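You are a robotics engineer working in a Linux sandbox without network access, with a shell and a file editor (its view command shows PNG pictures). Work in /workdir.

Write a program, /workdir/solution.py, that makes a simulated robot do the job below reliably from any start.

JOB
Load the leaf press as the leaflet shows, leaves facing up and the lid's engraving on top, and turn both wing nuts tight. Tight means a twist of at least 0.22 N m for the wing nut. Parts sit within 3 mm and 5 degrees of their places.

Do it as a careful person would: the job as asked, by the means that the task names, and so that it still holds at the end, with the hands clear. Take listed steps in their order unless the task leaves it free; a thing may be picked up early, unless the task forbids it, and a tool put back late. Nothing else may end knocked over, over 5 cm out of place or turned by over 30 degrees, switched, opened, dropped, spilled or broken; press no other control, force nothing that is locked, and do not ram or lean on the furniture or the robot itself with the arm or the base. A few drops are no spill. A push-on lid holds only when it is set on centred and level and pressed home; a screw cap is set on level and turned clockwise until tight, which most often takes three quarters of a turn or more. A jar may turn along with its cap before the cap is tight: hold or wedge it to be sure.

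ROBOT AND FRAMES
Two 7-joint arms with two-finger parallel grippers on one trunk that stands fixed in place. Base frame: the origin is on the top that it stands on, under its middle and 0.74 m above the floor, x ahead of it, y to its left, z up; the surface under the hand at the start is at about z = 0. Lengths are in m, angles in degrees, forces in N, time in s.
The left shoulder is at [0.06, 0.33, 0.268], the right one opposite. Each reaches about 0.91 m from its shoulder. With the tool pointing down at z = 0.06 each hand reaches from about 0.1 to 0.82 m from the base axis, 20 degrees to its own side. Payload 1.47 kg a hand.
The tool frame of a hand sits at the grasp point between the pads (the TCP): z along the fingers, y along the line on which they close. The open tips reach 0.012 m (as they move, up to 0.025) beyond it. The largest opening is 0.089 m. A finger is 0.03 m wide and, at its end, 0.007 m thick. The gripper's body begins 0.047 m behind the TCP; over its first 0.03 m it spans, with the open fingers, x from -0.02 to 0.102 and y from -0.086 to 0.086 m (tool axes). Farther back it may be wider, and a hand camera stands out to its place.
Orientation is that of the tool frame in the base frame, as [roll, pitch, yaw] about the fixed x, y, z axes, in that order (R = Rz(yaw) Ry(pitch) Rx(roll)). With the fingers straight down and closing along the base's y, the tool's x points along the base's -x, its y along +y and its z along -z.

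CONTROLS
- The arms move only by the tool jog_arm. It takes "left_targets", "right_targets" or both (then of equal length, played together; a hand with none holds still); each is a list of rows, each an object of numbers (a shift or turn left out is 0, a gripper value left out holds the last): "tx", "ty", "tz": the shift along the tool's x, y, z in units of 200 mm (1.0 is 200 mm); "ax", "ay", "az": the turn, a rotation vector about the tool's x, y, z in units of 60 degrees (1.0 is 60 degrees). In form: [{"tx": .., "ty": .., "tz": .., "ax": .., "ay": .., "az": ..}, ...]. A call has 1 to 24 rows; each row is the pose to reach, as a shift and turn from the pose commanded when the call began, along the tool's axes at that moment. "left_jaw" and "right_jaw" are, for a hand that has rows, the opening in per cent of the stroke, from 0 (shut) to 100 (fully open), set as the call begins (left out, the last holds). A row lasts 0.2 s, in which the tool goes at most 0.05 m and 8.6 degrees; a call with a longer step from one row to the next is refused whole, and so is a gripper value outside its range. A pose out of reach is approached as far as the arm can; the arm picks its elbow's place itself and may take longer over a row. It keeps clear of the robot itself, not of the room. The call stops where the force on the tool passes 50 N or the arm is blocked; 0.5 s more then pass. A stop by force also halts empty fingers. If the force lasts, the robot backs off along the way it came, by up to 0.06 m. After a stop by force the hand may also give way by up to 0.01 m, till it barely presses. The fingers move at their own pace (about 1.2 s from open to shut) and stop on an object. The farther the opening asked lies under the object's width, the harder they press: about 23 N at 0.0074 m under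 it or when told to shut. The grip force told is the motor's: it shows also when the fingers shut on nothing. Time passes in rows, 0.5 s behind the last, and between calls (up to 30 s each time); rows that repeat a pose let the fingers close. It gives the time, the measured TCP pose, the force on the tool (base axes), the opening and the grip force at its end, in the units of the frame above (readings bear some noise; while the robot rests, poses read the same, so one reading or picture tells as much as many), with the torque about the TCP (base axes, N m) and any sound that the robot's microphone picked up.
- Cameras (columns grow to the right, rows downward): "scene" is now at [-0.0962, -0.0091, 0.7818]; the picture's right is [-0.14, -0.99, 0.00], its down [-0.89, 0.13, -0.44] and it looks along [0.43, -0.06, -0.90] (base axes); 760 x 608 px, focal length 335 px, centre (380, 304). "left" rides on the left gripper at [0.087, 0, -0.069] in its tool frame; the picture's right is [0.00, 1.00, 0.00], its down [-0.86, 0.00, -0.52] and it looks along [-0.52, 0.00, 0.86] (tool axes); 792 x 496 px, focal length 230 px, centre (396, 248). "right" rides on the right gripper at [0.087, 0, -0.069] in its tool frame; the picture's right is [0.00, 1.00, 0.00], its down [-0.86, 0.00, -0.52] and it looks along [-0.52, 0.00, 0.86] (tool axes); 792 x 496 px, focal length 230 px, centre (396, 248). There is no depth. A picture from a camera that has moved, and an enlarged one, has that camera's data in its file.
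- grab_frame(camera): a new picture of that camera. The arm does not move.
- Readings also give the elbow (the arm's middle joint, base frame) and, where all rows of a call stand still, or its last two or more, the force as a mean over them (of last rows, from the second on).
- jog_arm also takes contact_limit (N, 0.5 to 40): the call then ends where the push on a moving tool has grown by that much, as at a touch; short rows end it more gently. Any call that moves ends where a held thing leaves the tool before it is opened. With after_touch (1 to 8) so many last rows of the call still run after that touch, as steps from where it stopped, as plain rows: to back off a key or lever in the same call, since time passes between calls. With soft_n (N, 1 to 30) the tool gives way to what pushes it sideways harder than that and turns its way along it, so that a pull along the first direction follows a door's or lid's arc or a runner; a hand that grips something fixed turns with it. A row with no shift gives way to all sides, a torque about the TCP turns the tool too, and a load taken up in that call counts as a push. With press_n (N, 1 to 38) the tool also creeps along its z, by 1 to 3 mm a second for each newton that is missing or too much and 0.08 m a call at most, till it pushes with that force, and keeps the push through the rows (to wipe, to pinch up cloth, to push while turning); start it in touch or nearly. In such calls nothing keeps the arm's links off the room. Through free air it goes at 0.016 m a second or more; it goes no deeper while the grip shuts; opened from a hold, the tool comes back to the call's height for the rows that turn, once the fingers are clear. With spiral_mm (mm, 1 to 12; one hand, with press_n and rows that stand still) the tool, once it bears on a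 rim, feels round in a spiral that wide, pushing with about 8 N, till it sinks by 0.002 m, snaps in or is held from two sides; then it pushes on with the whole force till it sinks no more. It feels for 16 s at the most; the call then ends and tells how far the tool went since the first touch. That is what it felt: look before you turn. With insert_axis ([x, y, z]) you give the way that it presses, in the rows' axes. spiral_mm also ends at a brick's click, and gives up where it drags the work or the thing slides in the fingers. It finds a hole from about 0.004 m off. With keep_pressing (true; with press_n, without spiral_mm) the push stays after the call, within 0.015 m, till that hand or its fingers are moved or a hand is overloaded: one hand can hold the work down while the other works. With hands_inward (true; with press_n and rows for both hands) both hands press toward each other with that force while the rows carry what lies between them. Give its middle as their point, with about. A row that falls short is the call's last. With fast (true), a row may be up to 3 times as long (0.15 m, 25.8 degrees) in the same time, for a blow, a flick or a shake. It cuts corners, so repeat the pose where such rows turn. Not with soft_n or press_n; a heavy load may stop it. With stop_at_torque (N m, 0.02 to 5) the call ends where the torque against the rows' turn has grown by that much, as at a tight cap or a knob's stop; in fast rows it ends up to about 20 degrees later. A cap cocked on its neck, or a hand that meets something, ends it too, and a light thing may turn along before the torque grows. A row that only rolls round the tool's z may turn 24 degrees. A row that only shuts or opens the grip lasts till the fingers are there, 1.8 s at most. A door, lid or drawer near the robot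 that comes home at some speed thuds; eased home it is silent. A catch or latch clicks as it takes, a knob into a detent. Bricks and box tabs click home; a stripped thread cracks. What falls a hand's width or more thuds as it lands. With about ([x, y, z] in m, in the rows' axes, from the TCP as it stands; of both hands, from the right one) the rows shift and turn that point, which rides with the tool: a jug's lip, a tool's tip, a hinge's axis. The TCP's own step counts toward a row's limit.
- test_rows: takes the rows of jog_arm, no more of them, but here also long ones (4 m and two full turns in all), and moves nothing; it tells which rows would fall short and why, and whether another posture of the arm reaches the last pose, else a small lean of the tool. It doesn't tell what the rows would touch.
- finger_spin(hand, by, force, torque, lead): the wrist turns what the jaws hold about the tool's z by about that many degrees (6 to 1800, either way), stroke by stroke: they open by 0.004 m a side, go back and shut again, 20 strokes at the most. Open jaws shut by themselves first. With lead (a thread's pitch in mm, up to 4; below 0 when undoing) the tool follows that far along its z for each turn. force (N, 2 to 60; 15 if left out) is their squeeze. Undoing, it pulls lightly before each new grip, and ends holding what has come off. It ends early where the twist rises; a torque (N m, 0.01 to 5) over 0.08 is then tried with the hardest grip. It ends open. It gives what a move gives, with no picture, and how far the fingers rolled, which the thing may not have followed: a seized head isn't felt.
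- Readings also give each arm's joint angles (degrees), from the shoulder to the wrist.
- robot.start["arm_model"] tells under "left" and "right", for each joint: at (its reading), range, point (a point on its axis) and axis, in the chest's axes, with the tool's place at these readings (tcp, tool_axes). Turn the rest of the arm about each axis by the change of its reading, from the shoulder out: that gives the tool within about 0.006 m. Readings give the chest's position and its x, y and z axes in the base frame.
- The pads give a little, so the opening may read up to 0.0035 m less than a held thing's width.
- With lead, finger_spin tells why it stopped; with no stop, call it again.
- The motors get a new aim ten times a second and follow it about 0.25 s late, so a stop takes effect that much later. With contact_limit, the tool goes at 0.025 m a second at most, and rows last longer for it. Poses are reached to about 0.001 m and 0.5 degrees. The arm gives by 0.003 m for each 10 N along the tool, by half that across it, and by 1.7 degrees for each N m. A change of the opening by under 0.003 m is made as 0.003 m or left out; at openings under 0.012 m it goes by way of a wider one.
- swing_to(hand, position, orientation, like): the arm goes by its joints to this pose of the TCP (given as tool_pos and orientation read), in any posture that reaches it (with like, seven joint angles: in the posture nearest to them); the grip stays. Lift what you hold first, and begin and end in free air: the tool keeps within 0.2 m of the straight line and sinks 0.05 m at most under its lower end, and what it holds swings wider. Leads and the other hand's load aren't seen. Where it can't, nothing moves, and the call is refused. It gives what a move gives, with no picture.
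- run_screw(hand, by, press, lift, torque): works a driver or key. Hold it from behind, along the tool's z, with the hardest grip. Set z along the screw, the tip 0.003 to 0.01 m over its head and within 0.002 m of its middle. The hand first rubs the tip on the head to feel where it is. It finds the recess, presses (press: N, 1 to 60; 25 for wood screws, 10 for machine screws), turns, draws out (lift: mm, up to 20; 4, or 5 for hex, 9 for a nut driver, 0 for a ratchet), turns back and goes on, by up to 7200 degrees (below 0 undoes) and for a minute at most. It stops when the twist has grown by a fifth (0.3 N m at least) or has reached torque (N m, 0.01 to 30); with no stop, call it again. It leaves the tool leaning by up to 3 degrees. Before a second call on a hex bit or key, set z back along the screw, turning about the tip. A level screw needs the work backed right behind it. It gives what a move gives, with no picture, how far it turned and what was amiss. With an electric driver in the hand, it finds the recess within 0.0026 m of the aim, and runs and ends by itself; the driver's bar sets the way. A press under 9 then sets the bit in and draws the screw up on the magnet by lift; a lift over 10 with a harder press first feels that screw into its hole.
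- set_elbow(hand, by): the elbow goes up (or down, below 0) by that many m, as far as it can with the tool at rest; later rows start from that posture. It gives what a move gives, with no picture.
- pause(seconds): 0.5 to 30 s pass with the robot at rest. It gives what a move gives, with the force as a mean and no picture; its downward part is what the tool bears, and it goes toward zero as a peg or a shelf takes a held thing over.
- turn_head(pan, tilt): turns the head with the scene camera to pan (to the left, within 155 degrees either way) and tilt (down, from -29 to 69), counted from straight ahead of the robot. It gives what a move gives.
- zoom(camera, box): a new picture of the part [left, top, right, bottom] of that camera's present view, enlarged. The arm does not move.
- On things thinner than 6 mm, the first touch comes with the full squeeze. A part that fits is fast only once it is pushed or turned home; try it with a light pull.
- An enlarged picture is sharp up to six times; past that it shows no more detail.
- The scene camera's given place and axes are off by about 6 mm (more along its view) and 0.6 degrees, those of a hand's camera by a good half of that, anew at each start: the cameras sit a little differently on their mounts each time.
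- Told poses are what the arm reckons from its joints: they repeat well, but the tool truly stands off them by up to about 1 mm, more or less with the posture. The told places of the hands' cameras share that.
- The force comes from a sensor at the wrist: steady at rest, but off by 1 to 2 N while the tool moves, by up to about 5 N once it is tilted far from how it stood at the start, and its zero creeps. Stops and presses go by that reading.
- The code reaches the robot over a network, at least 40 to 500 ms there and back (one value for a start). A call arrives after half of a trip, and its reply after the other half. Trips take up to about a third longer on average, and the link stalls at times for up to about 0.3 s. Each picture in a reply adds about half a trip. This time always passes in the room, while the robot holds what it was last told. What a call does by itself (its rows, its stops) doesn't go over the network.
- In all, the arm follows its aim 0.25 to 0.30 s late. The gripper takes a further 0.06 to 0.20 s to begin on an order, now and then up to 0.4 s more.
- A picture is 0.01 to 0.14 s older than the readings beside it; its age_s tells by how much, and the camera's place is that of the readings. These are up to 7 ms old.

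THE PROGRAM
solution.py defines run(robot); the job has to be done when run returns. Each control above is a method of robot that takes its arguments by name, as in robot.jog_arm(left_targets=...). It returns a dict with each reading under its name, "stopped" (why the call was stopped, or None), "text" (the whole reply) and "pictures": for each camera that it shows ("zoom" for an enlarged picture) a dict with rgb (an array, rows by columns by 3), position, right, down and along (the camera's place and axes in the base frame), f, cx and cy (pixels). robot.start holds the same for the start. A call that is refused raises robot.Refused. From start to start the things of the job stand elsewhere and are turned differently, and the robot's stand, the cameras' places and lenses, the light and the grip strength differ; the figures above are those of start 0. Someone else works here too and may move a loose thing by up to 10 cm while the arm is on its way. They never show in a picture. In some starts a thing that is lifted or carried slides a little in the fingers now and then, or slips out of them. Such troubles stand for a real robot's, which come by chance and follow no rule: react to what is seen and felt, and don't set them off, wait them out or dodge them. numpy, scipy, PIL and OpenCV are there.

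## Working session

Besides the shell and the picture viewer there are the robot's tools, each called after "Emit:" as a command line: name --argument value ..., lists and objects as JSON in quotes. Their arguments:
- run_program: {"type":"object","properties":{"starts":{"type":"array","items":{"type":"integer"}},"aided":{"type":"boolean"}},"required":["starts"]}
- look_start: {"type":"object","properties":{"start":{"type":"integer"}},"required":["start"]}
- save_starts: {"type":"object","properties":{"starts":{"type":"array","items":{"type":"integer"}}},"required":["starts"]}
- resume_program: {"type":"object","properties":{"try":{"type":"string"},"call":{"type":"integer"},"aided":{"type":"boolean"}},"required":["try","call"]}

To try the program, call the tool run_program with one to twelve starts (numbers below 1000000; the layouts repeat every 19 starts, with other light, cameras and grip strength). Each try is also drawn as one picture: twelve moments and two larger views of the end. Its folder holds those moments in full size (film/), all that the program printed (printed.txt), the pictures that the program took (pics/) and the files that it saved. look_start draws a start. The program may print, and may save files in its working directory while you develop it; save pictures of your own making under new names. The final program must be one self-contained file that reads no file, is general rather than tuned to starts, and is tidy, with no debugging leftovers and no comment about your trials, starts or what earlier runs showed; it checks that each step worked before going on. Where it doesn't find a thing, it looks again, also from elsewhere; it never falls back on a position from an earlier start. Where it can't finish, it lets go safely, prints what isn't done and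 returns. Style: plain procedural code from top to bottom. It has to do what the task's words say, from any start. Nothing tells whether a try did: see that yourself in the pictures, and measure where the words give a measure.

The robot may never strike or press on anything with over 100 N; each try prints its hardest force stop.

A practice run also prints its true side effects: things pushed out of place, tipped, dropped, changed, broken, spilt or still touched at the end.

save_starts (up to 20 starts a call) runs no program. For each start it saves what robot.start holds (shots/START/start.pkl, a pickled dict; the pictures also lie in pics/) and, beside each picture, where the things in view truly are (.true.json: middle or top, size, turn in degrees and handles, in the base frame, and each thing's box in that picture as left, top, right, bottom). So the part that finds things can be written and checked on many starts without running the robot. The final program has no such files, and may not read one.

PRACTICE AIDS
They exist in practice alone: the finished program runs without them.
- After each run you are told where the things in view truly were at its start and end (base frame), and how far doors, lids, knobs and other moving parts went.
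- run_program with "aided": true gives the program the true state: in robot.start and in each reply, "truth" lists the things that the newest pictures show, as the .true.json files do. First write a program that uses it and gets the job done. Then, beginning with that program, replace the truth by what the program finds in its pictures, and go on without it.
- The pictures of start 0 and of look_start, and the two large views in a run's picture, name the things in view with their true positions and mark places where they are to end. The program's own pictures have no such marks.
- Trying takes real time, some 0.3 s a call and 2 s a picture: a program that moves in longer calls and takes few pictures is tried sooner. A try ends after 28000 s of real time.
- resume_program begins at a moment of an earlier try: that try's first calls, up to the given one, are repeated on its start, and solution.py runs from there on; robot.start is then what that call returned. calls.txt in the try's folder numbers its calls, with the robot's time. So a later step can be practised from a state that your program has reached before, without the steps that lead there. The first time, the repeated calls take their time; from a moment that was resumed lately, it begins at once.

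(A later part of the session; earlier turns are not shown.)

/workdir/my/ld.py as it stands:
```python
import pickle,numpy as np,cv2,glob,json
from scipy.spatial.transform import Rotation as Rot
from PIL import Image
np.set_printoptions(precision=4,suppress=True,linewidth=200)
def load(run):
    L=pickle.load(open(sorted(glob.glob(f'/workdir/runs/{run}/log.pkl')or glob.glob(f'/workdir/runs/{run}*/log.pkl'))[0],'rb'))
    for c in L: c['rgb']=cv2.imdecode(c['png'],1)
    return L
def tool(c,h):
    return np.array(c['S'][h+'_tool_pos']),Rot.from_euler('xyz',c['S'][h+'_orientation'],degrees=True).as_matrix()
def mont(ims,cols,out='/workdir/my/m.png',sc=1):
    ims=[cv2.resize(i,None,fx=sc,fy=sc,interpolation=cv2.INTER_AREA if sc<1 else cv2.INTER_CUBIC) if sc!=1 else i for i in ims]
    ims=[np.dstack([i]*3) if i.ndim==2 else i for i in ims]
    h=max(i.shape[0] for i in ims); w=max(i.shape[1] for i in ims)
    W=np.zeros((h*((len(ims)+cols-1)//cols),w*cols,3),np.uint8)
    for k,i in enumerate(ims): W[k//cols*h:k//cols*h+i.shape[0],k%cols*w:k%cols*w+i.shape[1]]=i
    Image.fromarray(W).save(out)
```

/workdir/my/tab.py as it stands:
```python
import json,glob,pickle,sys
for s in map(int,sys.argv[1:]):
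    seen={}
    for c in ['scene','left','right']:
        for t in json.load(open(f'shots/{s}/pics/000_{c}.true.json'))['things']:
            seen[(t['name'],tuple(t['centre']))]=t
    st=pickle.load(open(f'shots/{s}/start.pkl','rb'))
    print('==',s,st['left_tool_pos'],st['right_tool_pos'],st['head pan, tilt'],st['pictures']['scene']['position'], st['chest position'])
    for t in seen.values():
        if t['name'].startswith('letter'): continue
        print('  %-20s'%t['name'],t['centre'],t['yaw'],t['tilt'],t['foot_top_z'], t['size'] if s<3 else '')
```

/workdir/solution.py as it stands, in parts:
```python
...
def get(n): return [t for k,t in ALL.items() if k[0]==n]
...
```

```bash
cd /workdir; python my/tab.py 0 2 8 13 15 16 18; python - <<'E'
import sys; sys.path.insert(0,'my')
from ld import *
ims=[]
for s in (2,5,8,14,17,18):
    L=load(f'013_start{s}')
    ims.append(L[0]['rgb'])
mont(ims,2)
E
```

```text
== 0 [0.4624, 0.0151, 0.3075] [0.3616, -0.3387, 0.3129] [-8.1, 64.0] [-0.0962 -0.0091  0.7818] [-0.0, -0.0001, 0.268]
  press base           [0.406, -0.109, 0.041] 90.0 0 [0.009, 0.073] [0.18, 0.054, 0.064]
  felt pad             [0.421, 0.1, 0.024] -89.0 0 [0.021, 0.027] [0.18, 0.054, 0.006]
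  red leaf blotter     [0.327, -0.325, 0.024] -89.0 0 [0.021, 0.026] [0.18, 0.054, 0.005]
  yellow leaf blotter  [0.225, 0.098, 0.024] -89.0 0 [0.021, 0.026] [0.18, 0.054, 0.005]
  green leaf blotter   [0.425, -0.324, 0.024] -89.0 0 [0.021, 0.026] [0.18, 0.054, 0.005]
  felt pad             [0.229, -0.326, 0.024] -89.0 0 [0.021, 0.027] [0.18, 0.054, 0.006]
  press lid            [0.323, 0.099, 0.027] -89.0 0 [0.021, 0.033] [0.18, 0.054, 0.012]
  steel washer         [0.23, -0.088, 0.02] -89.0 0 [0.018, 0.022] [0.022, 0.022, 0.004]
  steel washer         [0.231, -0.14, 0.02] -89.0 0 [0.018, 0.022] [0.022, 0.022, 0.004]
  wing nut             [0.345, -0.117, 0.016] -36.0 90 [0.009, 0.023] [0.036, 0.014, 0.019]
  wing nut             [0.128, -0.04, 0.007] 7.0 90 [0.0, 0.014] [0.036, 0.014, 0.019]
  leaf press leaflet   [0.618, -0.121, 0.133] -91.0 0 [0.0, 0.265] [0.42, 0.193, 0.265]
  teal project board   [0.325, -0.113, 0.011] -89.0 0 [0.0, 0.021] [0.615, 0.3, 0.021]
== 2 [0.4628, -0.0018, 0.2883] [0.4135, -0.4894, 0.3006] [-1.4, 64.8] [-0.0965 -0.0015  0.7809] [-0.0002, 0.0002, 0.2681]
  press base           [0.117, -0.138, 0.032] 80.0 0 [0.0, 0.064] [0.18, 0.054, 0.064]
  felt pad             [0.423, 0.137, 0.024] -90.0 0 [0.021, 0.027] [0.18, 0.054, 0.006]
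  red leaf blotter     [0.325, -0.287, 0.024] -90.0 0 [0.021, 0.026] [0.18, 0.054, 0.005]
  yellow leaf blotter  [0.227, 0.137, 0.024] -90.0 0 [0.021, 0.026] [0.18, 0.054, 0.005]
  green leaf blotter   [0.423, -0.287, 0.024] -90.0 0 [0.021, 0.026] [0.18, 0.054, 0.005]
  felt pad             [0.227, -0.287, 0.024] -90.0 0 [0.021, 0.027] [0.18, 0.054, 0.006]
  press lid            [0.325, 0.137, 0.027] -90.0 0 [0.021, 0.033] [0.18, 0.054, 0.012]
  steel washer         [0.23, -0.049, 0.02] -90.0 0 [0.018, 0.022] [0.022, 0.022, 0.004]
  steel washer         [0.23, -0.101, 0.02] -90.0 0 [0.018, 0.022] [0.022, 0.022, 0.004]
  wing nut             [0.466, 0.015, 0.016] -177.0 90 [0.009, 0.023] [0.036, 0.014, 0.019]
  wing nut             [0.483, -0.061, 0.008] 15.0 95 [-0.005, 0.021] [0.036, 0.014, 0.019]
  leaf press leaflet   [0.614, -0.075, 0.133] -90.0 0 [0.0, 0.265] [0.42, 0.193, 0.265]
  teal project board   [0.325, -0.075, 0.011] -90.0 0 [0.0, 0.021] [0.615, 0.3, 0.021]
== 8 [0.4624, -0.0163, 0.2779] [0.4064, -0.4954, 0.3036] [-12.1, 60.2] [-0.0922 -0.0145  0.7863] [-0.0, -0.0001, 0.2678]
  press base           [0.363, -0.124, 0.041] -98.0 0 [0.009, 0.073] 
  felt pad             [0.405, 0.087, 0.024] -86.0 0 [0.021, 0.027] 
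  red leaf blotter     [0.336, -0.343, 0.024] -86.0 0 [0.021, 0.026] 
  yellow leaf blotter  [0.21, 0.074, 0.024] -86.0 0 [0.021, 0.026] 
  green leaf blotter   [0.434, -0.336, 0.024] -86.0 0 [0.021, 0.026] 
  felt pad             [0.238, -0.349, 0.024] -86.0 0 [0.021, 0.027] 
  press lid            [0.308, 0.08, 0.027] -86.0 0 [0.021, 0.033] 
  steel washer         [0.225, -0.112, 0.02] -86.0 0 [0.018, 0.022] 
  steel washer         [0.229, -0.164, 0.02] -86.0 0 [0.018, 0.022] 
  wing nut             [0.168, -0.214, 0.01] -30.0 112 [-0.005, 0.024] 
  wing nut             [0.467, -0.165, 0.015] -115.0 117 [0.004, 0.025] 
  leaf press leaflet   [0.61, -0.067, 0.133] -91.0 0 [0.0, 0.265] 
  teal project board   [0.322, -0.131, 0.011] -86.0 0 [0.0, 0.021] 
== 13 [0.4626, 0.0005, 0.3492] [0.4298, -0.4751, 0.2515] [-11.8, 62.0] [-0.0944 -0.0138  0.7841] [0.0001, -0.0001, 0.2681]
  press base           [0.401, -0.124, 0.041] 46.0 0 [0.009, 0.073] 
  felt pad             [0.431, 0.098, 0.024] -90.0 0 [0.021, 0.027] 
  red leaf blotter     [0.335, -0.326, 0.024] -90.0 0 [0.021, 0.026] 
  yellow leaf blotter  [0.235, 0.097, 0.024] -90.0 0 [0.021, 0.026] 
  green leaf blotter   [0.433, -0.326, 0.024] -90.0 0 [0.021, 0.026] 
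  felt pad             [0.237, -0.327, 0.024] -90.0 0 [0.021, 0.027] 
  press lid            [0.333, 0.098, 0.027] -90.0 0 [0.021, 0.033] 
  steel washer         [0.239, -0.089, 0.02] -90.0 0 [0.018, 0.022] 
  steel washer         [0.239, -0.141, 0.02] -90.0 0 [0.018, 0.022] 
  wing nut             [0.154, -0.022, 0.007] 114.0 90 [0.0, 0.014] 
  wing nut             [0.152, -0.272, 0.007] -108.0 90 [0.0, 0.014] 
  leaf press leaflet   [0.613, -0.044, 0.133] -88.0 0 [0.0, 0.265] 
  teal project board   [0.334, -0.114, 0.011] -90.0 0 [0.0, 0.021] 
== 15 [0.4625, 0.018, 0.3396] [0.4147, -0.4879, 0.2623] [-6.8, 61.5] [-0.0928 -0.008   0.7847] [0.0, 0.0002, 0.268]
  press base           [0.376, -0.162, 0.041] -172.0 0 [0.009, 0.073] 
  felt pad             [0.437, 0.09, 0.024] -96.0 0 [0.021, 0.027] 
  red leaf blotter     [0.293, -0.32, 0.024] -96.0 0 [0.021, 0.026] 
  yellow leaf blotter  [0.242, 0.112, 0.024] -96.0 0 [0.021, 0.026] 
  green leaf blotter   [0.39, -0.331, 0.024] -96.0 0 [0.021, 0.026] 
  felt pad             [0.196, -0.309, 0.024] -96.0 0 [0.021, 0.027] 
  press lid            [0.34, 0.101, 0.027] -96.0 0 [0.021, 0.033] 
  steel washer         [0.225, -0.073, 0.02] -96.0 0 [0.018, 0.022] 
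  steel washer         [0.219, -0.125, 0.02] -96.0 0 [0.018, 0.022] 
  wing nut             [0.375, -0.015, 0.016] -20.0 90 [0.009, 0.023] 
  wing nut             [0.365, -0.049, 0.016] 178.0 90 [0.009, 0.023] 
  leaf press leaflet   [0.62, -0.091, 0.133] -89.0 0 [0.0, 0.265] 
  teal project board   [0.316, -0.109, 0.011] -96.0 0 [0.0, 0.021] 
== 16 [0.4626, 0.0191, 0.3401] [0.4244, -0.48, 0.263] [-17.8, 55.8] [-0.0889 -0.0228  0.7918] [-0.0001, 0.0, 0.268]
  press base           [0.121, -0.133, 0.032] 85.0 0 [0.0, 0.064] 
  felt pad             [0.423, 0.137, 0.024] -90.0 0 [0.021, 0.027] 
  red leaf blotter     [0.325, -0.287, 0.024] -90.0 0 [0.021, 0.026] 
  yellow leaf blotter  [0.227, 0.137, 0.024] -90.0 0 [0.021, 0.026] 
  green leaf blotter   [0.423, -0.287, 0.024] -90.0 0 [0.021, 0.026] 
  felt pad             [0.227, -0.287, 0.024] -90.0 0 [0.021, 0.027] 
  press lid            [0.325, 0.137, 0.027] -90.0 0 [0.021, 0.033] 
  steel washer         [0.23, -0.049, 0.02] -90.0 0 [0.018, 0.022] 
  steel washer         [0.23, -0.101, 0.02] -90.0 0 [0.018, 0.022] 
  wing nut             [0.491, -0.195, 0.006] 70.0 117 [-0.005, 0.016] 
  wing nut             [0.392, -0.108, 0.016] 24.0 90 [0.009, 0.023] 
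  leaf press leaflet   [0.614, -0.075, 0.133] -90.0 0 [0.0, 0.265] 
  teal project board   [0.325, -0.075, 0.011] -90.0 0 [0.0, 0.021] 
== 18 [0.3867, -0.0599, 0.3175] [0.3875, -0.4672, 0.328] [-22.6, 63.5] [-0.0999 -0.0251  0.7823] [0.0001, -0.0, 0.2679]
  press base           [0.349, -0.153, 0.041] 152.0 0 [0.009, 0.073] 
  felt pad             [0.383, 0.034, 0.024] -91.0 0 [0.021, 0.027] 
  red leaf blotter     [0.277, -0.388, 0.024] -91.0 0 [0.021, 0.026] 
  yellow leaf blotter  [0.187, 0.037, 0.024] -91.0 0 [0.021, 0.026] 
  green leaf blotter   [0.375, -0.39, 0.024] -91.0 0 [0.021, 0.026] 
  felt pad             [0.179, -0.387, 0.024] -91.0 0 [0.021, 0.027] 
  press lid            [0.285, 0.036, 0.027] -91.0 0 [0.021, 0.033] 
  steel washer         [0.187, -0.149, 0.02] -91.0 0 [0.018, 0.022] 
  steel washer         [0.186, -0.201, 0.02] -91.0 0 [0.018, 0.022] 
  wing nut             [0.309, -0.26, 0.016] -66.0 90 [0.009, 0.023] 
  wing nut             [0.109, -0.231, 0.007] -140.0 90 [0.0, 0.014] 
  leaf press leaflet   [0.561, -0.141, 0.133] -89.0 0 [0.0, 0.265] 
  teal project board   [0.281, -0.176, 0.011] -91.0 0 [0.0, 0.021] 
```

View /workdir/my/m.png

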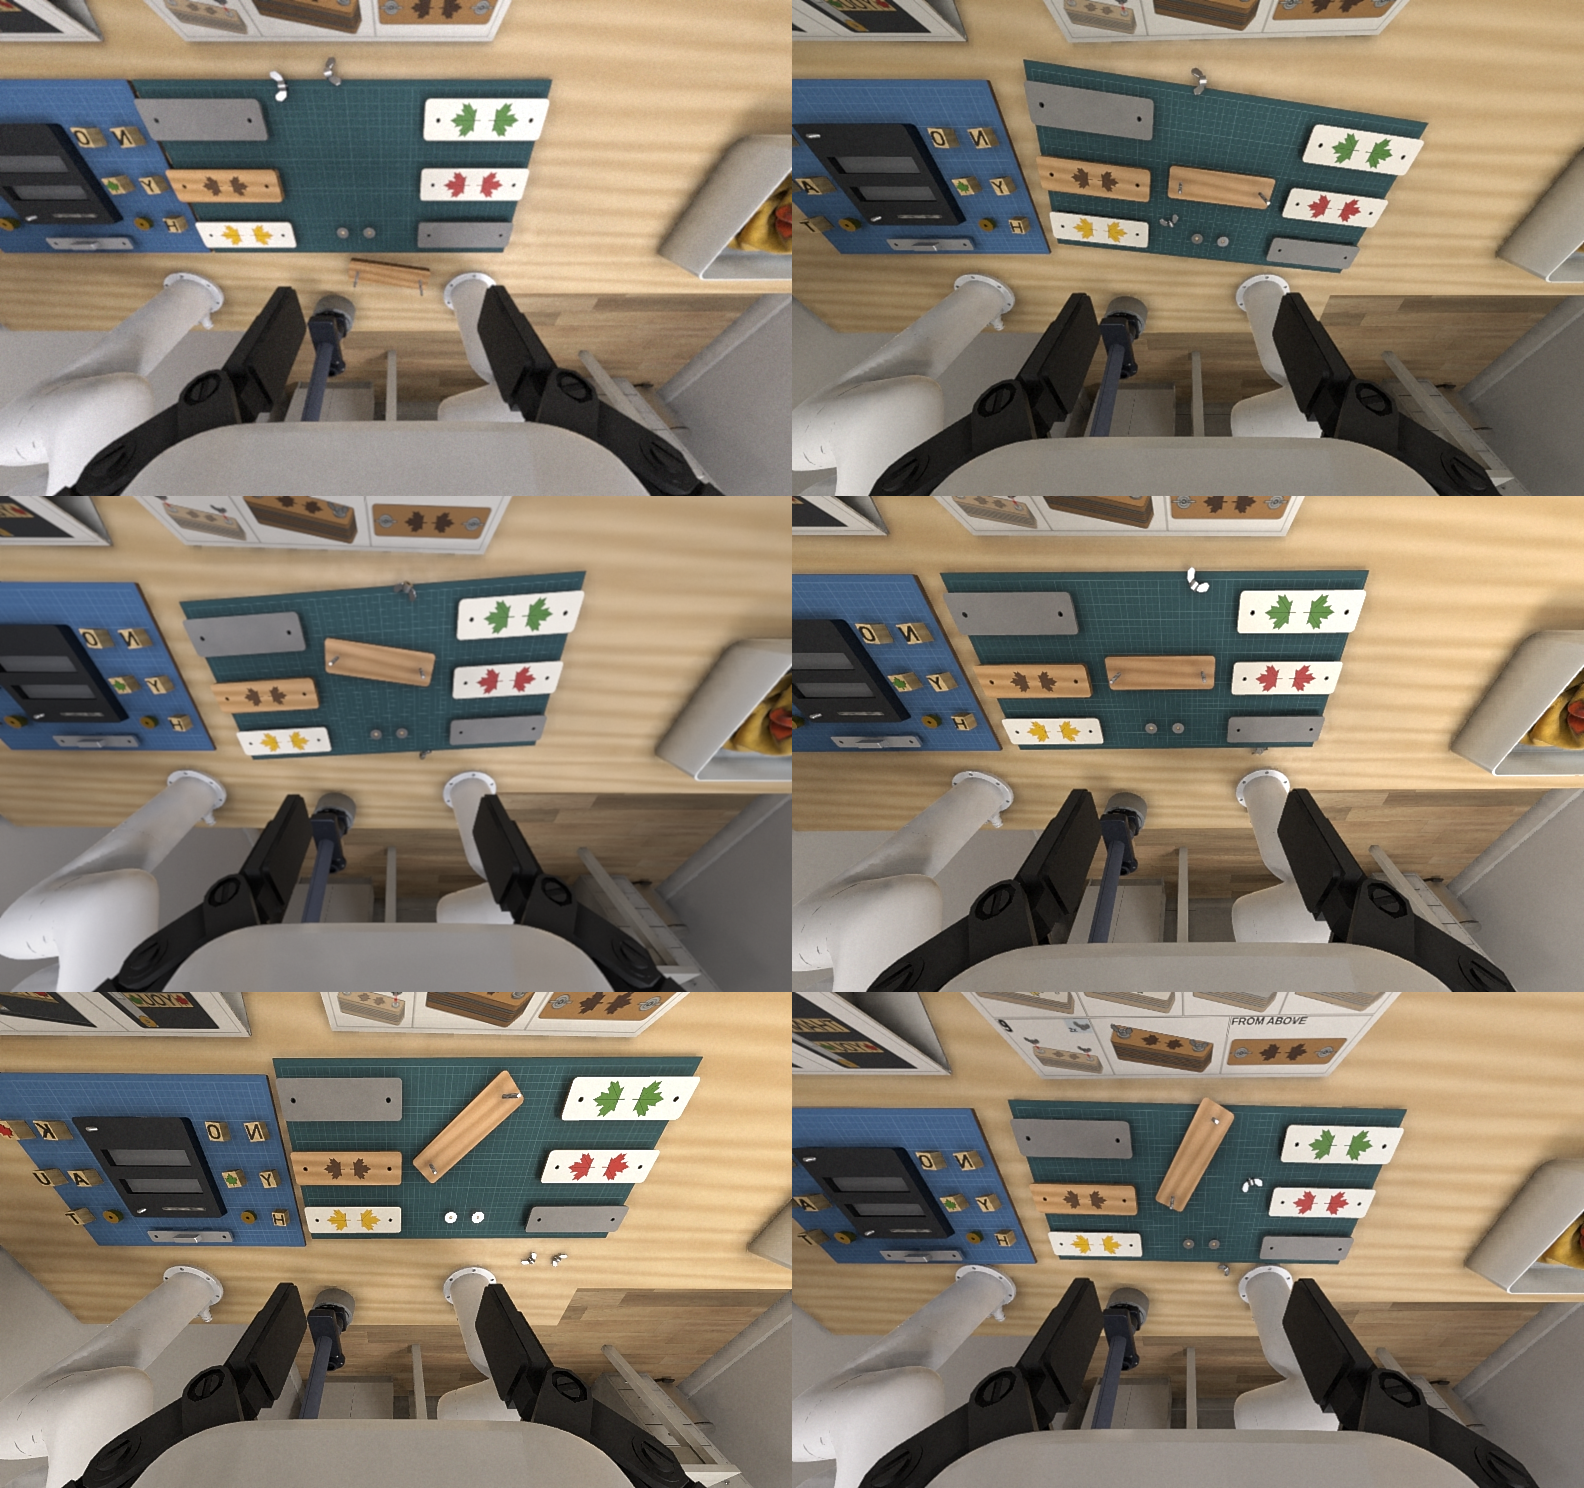

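```bash
cd /workdir; python - <<'E'
import sys; sys.path.insert(0,'my')
from ld import *
st=pickle.load(open('shots/0/start.pkl','rb'))
for h in('left','right'): print(h,st['arm_model'][h]['range'])
print(list(st.keys())); print({k:(v if k!='rgb' else v.shape) for k,v in st['pictures']['left'].items()})
def pr(c,P):
    d=np.array(P)-c['position']; return np.array([c['cx']+c['f']*(d@c['right'])/(d@c['along']),c['cy']+c['f']*(d@c['down'])/(d@c['along'])])
def col(c,P):
    u,v=pr(c,P).astype(int); 
    if not(3<u<788 and 3<v<490): return None
    return np.median(c['rgb'][v-2:v+3,u-2:u+3].reshape(-1,3),0).astype(int)
for s in (2,5,8,14,17,18):
    L=load(f'013_start{s}'); T=L[0]['all']
    for c in L:
        if c['tag'] in('right:survey','left:survey'):
            g=lambda n:[np.array(t['centre']) for t in T if t['name']==n][0]
            b=g('teal project board')
            ba=g('press base')-[0,0,.017]
            p,R=tool(c,c['tag'].split(':')[0])
            print(s,c['tag'][0],'f',round(c['f']),'white',col(c,g('red leaf blotter')+[0.0,.055,0]),'felt',col(c,g('felt pad')),'lid',col(c,g('press lid')+[0,-.055,.006]),'base',col(c,ba),'teal',col(c,b+[.05,.2,0]),'table',col(c,b+[0,-.36,0]),'body',np.median(c['rgb'][470:490,350:450].reshape(-1,3),0), R.T@(c['position']-p))
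# layouts in the board frame
for s in range(19):
    seen={}
    for c in ['scene','left','right']:
        for t in json.load(open(f'shots/{s}/pics/000_{c}.true.json'))['things']: seen[(t['name'],tuple(t['centre']))]=t
    T=list(seen.values()); B=[t for t in T if 'teal' in t['name']][0]; a=np.radians(B['yaw']+90); R=np.array([[np.cos(a),np.sin(a)],[-np.sin(a),np.cos(a)]])
    f=lambda t:(np.round(R@(np.array(t['centre'][:2])-B['centre'][:2]),3).tolist(),t['yaw'],t['tilt'])
    print(s,B['centre'][:2],'base',[f(t) for t in T if t['name']=='press base'],'nuts',[f(t) for t in T if t['name']=='wing nut'])
E
```

```text
left [[-175.0, 175.0], [-116.0, 118.0], [-175.0, 175.0], [-3.0, 181.0], [-175.0, 175.0], [-95.0, 178.0], [-175.0, 175.0]]
right [[-175.0, 175.0], [-116.0, 118.0], [-175.0, 175.0], [-3.0, 181.0], [-175.0, 175.0], [-95.0, 178.0], [-175.0, 175.0]]
['stopped', 'text', 'time', 'left_tool_pos', 'left_orientation', 'left_ft_force', 'left_wrist_torque', 'left_opening', 'left_gripper_force', 'left_joint angles', 'left_elbow', 'right_tool_pos', 'right_orientation', 'right_ft_force', 'right_wrist_torque', 'right_opening', 'right_gripper_force', 'right_joint angles', 'right_elbow', 'chest position', 'chest axes', 'head pan, tilt', 'pictures', 'arm_model']
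{'position': array([0.3756, 0.0136, 0.3763]), 'right': array([-0.0014,  1.    ,  0.0001]), 'down': array([0.8559, 0.0011, 0.5171]), 'along': array([ 0.5171,  0.0008, -0.8559]), 'f': 229.7, 'cx': 396.0, 'cy': 248.0, 'age_s': 0.025, 'rgb': (496, 792, 3)}
2 r f 230 white [238 226 220] felt [138 136 136] lid [197 154 107] base [171 130  87] teal [53 76 81] table [208 180 144] body [164. 159. 156.] [ 0.0866  0.0002 -0.0693]
2 l f 230 white [244 241 240] felt [122 120 121] lid [152 118  85] base [196 158 118] teal [42 62 67] table [203 175 141] body [154. 152. 151.] [ 0.0861  0.0008 -0.0691]
5 r f 230 white [223 215 202] felt [122 119 113] lid [181 141  95] base [167 129  86] teal [37 48 48] table [189 161 127] body [139. 133. 123.] [ 0.0868 -0.0006 -0.0691]
5 l f 230 white [235 238 235] felt [129 132 133] lid [162 136  99] base [192 163 122] teal [35 52 50] table [188 171 130] body [145. 150. 146.] [ 0.0862 -0.0014 -0.0694]
8 r f 230 white [204 199 194] felt [129 128 130] lid [172 133  92] base [171 135 101] teal [117 119 122] table [185 162 132] body [136. 131. 129.] [ 0.0869 -0.0001 -0.0689]
8 l f 230 white [221 221 225] felt [117 118 125] lid [153 123  97] base [163 132 104] teal [36 53 61] table [166 145 118] body [129. 128. 133.] [ 0.0871 -0.0011 -0.0695]
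14 r f 230 white [230 220 206] felt [121 117 112] lid [180 139  96] base [159 118  80] teal [46 65 67] table [208 178 140] body [150. 142. 133.] [ 0.0866 -0.     -0.0694]
14 l f 230 white [230 190 185] felt [130 126 121] lid [162 121  86] base [186 144 102] teal [46 63 65] table [230 198 151] body [157. 151. 144.] [ 0.0839  0.0002 -0.0658]
17 r f 230 white [231 223 208] felt [138 131 122] lid [190 142  92] base [197 148  98] teal [54 74 74] table [216 186 145] body [155. 146. 135.] [ 0.0865 -0.0005 -0.0695]
17 l f 230 white [240 233 218] felt [132 123 112] lid [188 144  98] base [203 154 106] teal [52 70 69] table [221 189 140] body [145. 133. 116.] [ 0.0855 -0.0007 -0.069 ]
18 r f 230 white [230 224 215] felt [131 125 122] lid [187 146 102] base [176 133  90] teal [50 69 71] table [208 178 143] body [153. 145. 139.] [ 0.0865 -0.0002 -0.0694]
18 l f 230 white [248 237 227] felt [107  99  93] lid [171 126  84] base [192 144 102] teal [42 57 57] table [200 164 123] body [163. 149. 140.] [ 0.085   0.0009 -0.069 ]
0 [0.325, -0.113] base [([0.081, 0.003], 90.0, 0)] nuts [([0.02, -0.004], -36.0, 90), ([-0.196, 0.076], 7.0, 90)]
1 [0.312, -0.189] base [([0.01, 0.0], -90.0, 0)] nuts [([0.083, 0.023], 127.0, 90), ([-0.131, -0.089], -25.0, 90)]
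2 [0.325, -0.075] base [([-0.208, -0.063], 80.0, 0)] nuts [([0.141, 0.09], -177.0, 90), ([0.158, 0.014], 15.0, 95)]
3 [0.308, -0.228] base [([0.086, 0.05], 168.0, 0)] nuts [([-0.062, 0.068], -142.0, 90), ([-0.167, 0.203], -32.0, 90)]
4 [0.345, -0.089] base [([0.064, -0.021], -173.0, 0)] nuts [([0.038, 0.087], -31.0, 90), ([-0.211, -0.006], -85.0, 90)]
5 [0.312, -0.207] base [([0.009, -0.001], -97.0, 0)] nuts [([-0.068, 0.082], 113.0, 90), ([0.156, 0.059], -172.0, 85)]
6 [0.325, -0.075] base [([0.049, 0.004], 28.0, 0)] nuts [([-0.186, 0.13], 40.0, 90), ([-0.172, 0.044], 9.0, 90)]
7 [0.325, -0.075] base [([0.083, -0.05], 164.0, 0)] nuts [([-0.19, 0.039], -167.0, 90), ([-0.165, 0.2], -78.0, 90)]
8 [0.322, -0.131] base [([0.041, 0.004], -98.0, 0)] nuts [([-0.159, -0.072], -30.0, 112), ([0.142, -0.044], -115.0, 117)]
9 [0.325, -0.125] base [([0.036, -0.021], 178.0, 0)] nuts [([-0.174, 0.17], -4.0, 90), ([0.161, 0.011], 118.0, 128)]
10 [0.332, -0.083] base [([0.06, -0.042], 156.0, 0)] nuts [([0.077, 0.082], -61.0, 90), ([-0.038, 0.084], 46.0, 90)]
11 [0.321, -0.092] base [([0.033, 0.015], 75.0, 0)] nuts [([-0.187, 0.094], 121.0, 90), ([0.13, 0.07], 95.0, 90)]
12 [0.334, -0.097] base [([0.07, -0.038], -22.0, 0)] nuts [([-0.186, 0.034], 174.0, 90), ([-0.195, -0.064], -35.0, 90)]
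13 [0.334, -0.114] base [([0.067, -0.01], 46.0, 0)] nuts [([-0.18, 0.092], 114.0, 90), ([-0.182, -0.158], -108.0, 90)]
14 [0.329, -0.107] base [([0.01, 0.0], -90.0, 0)] nuts [([0.136, -0.057], 49.0, 90), ([-0.158, -0.199], -69.0, 138)]
15 [0.316, -0.109] base [([0.065, -0.046], -172.0, 0)] nuts [([0.049, 0.1], -20.0, 90), ([0.042, 0.065], 178.0, 90)]
16 [0.325, -0.075] base [([-0.204, -0.058], 85.0, 0)] nuts [([0.166, -0.12], 70.0, 117), ([0.067, -0.033], 24.0, 90)]
17 [0.347, -0.283] base [([0.053, 0.021], -45.0, 0)] nuts [([-0.206, -0.164], 143.0, 90), ([-0.208, -0.228], -31.0, 90)]
18 [0.281, -0.176] base [([0.068, 0.024], 152.0, 0)] nuts [([0.029, -0.083], -66.0, 90), ([-0.171, -0.058], -140.0, 90)]
```

```bash
cd /workdir; python - <<'E'
import sys; sys.path.insert(0,'my')
from ld import *
ims=[]
for run in('008','009'):
    L=load(run)
    print(run,[(i,c['tag'],c['S'].get(c['tag'].split(':')[0]+'_opening')) for i,c in enumerate(L)])
def front(c,h,x=.015):
    p,R=tool(c,h); y,z=np.meshgrid(np.arange(-.11,.11,.0004),np.arange(-.07,.04,.0004))
    P=np.stack([x+0*y,y,z],-1)@R.T+p; d=P-c['position']; w=d@c['along']
    im=cv2.remap(c['rgb'],(c['cx']+c['f']*(d@c['right'])/w-.5).astype('f4'),(c['cy']+c['f']*(d@c['down'])/w-.5).astype('f4'),cv2.INTER_LINEAR)
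    im=(255*(im/255.)**.6).astype('u1')
    for k in range(0,im.shape[1],25): im[::3,k]=(255,0,0)
    for k in range(0,im.shape[0],25): im[k,::3]=(255,0,0)
    return im
L=load('008')+load('009')
seen=set()
for c in L:
    h=c['tag'].split(':')[0]
    if c['f']<250 and h in('left','right'):
        o=round(c['S'][h+'_opening'],2)
        if o not in seen: seen.add(o); ims.append(front(c,h)); print(o)
mont(ims,2)
E
```

```text
008 [(0, 'right', 0.0497), (1, 'right', 0.0676), (2, 'right', 0.0541), (3, 'right', 0.0676), (4, 'left', 0.0541), (5, 'left', 0.0681), (6, 'right', 0.0541), (7, 'right', 0.0681), (8, 'left', 0.0497), (9, 'left', 0.0676), (10, 'left', 0.0541), (11, 'left', 0.0684), (12, 'right', 0.0221), (13, 'right', 0.0341), (14, 'right', 0.0221), (15, 'right', 0.0341)]
009 [(0, 'scene:', None), (1, 'left', 0.0356), (2, 'left', 0.0497), (3, 'left', 0.0224), (4, 'left:z:', 0.0224), (5, 'left', 0.0031), (6, 'left:z:', 0.0031)]
0.05
0.07
0.02
0.03
0.04
0.0
```

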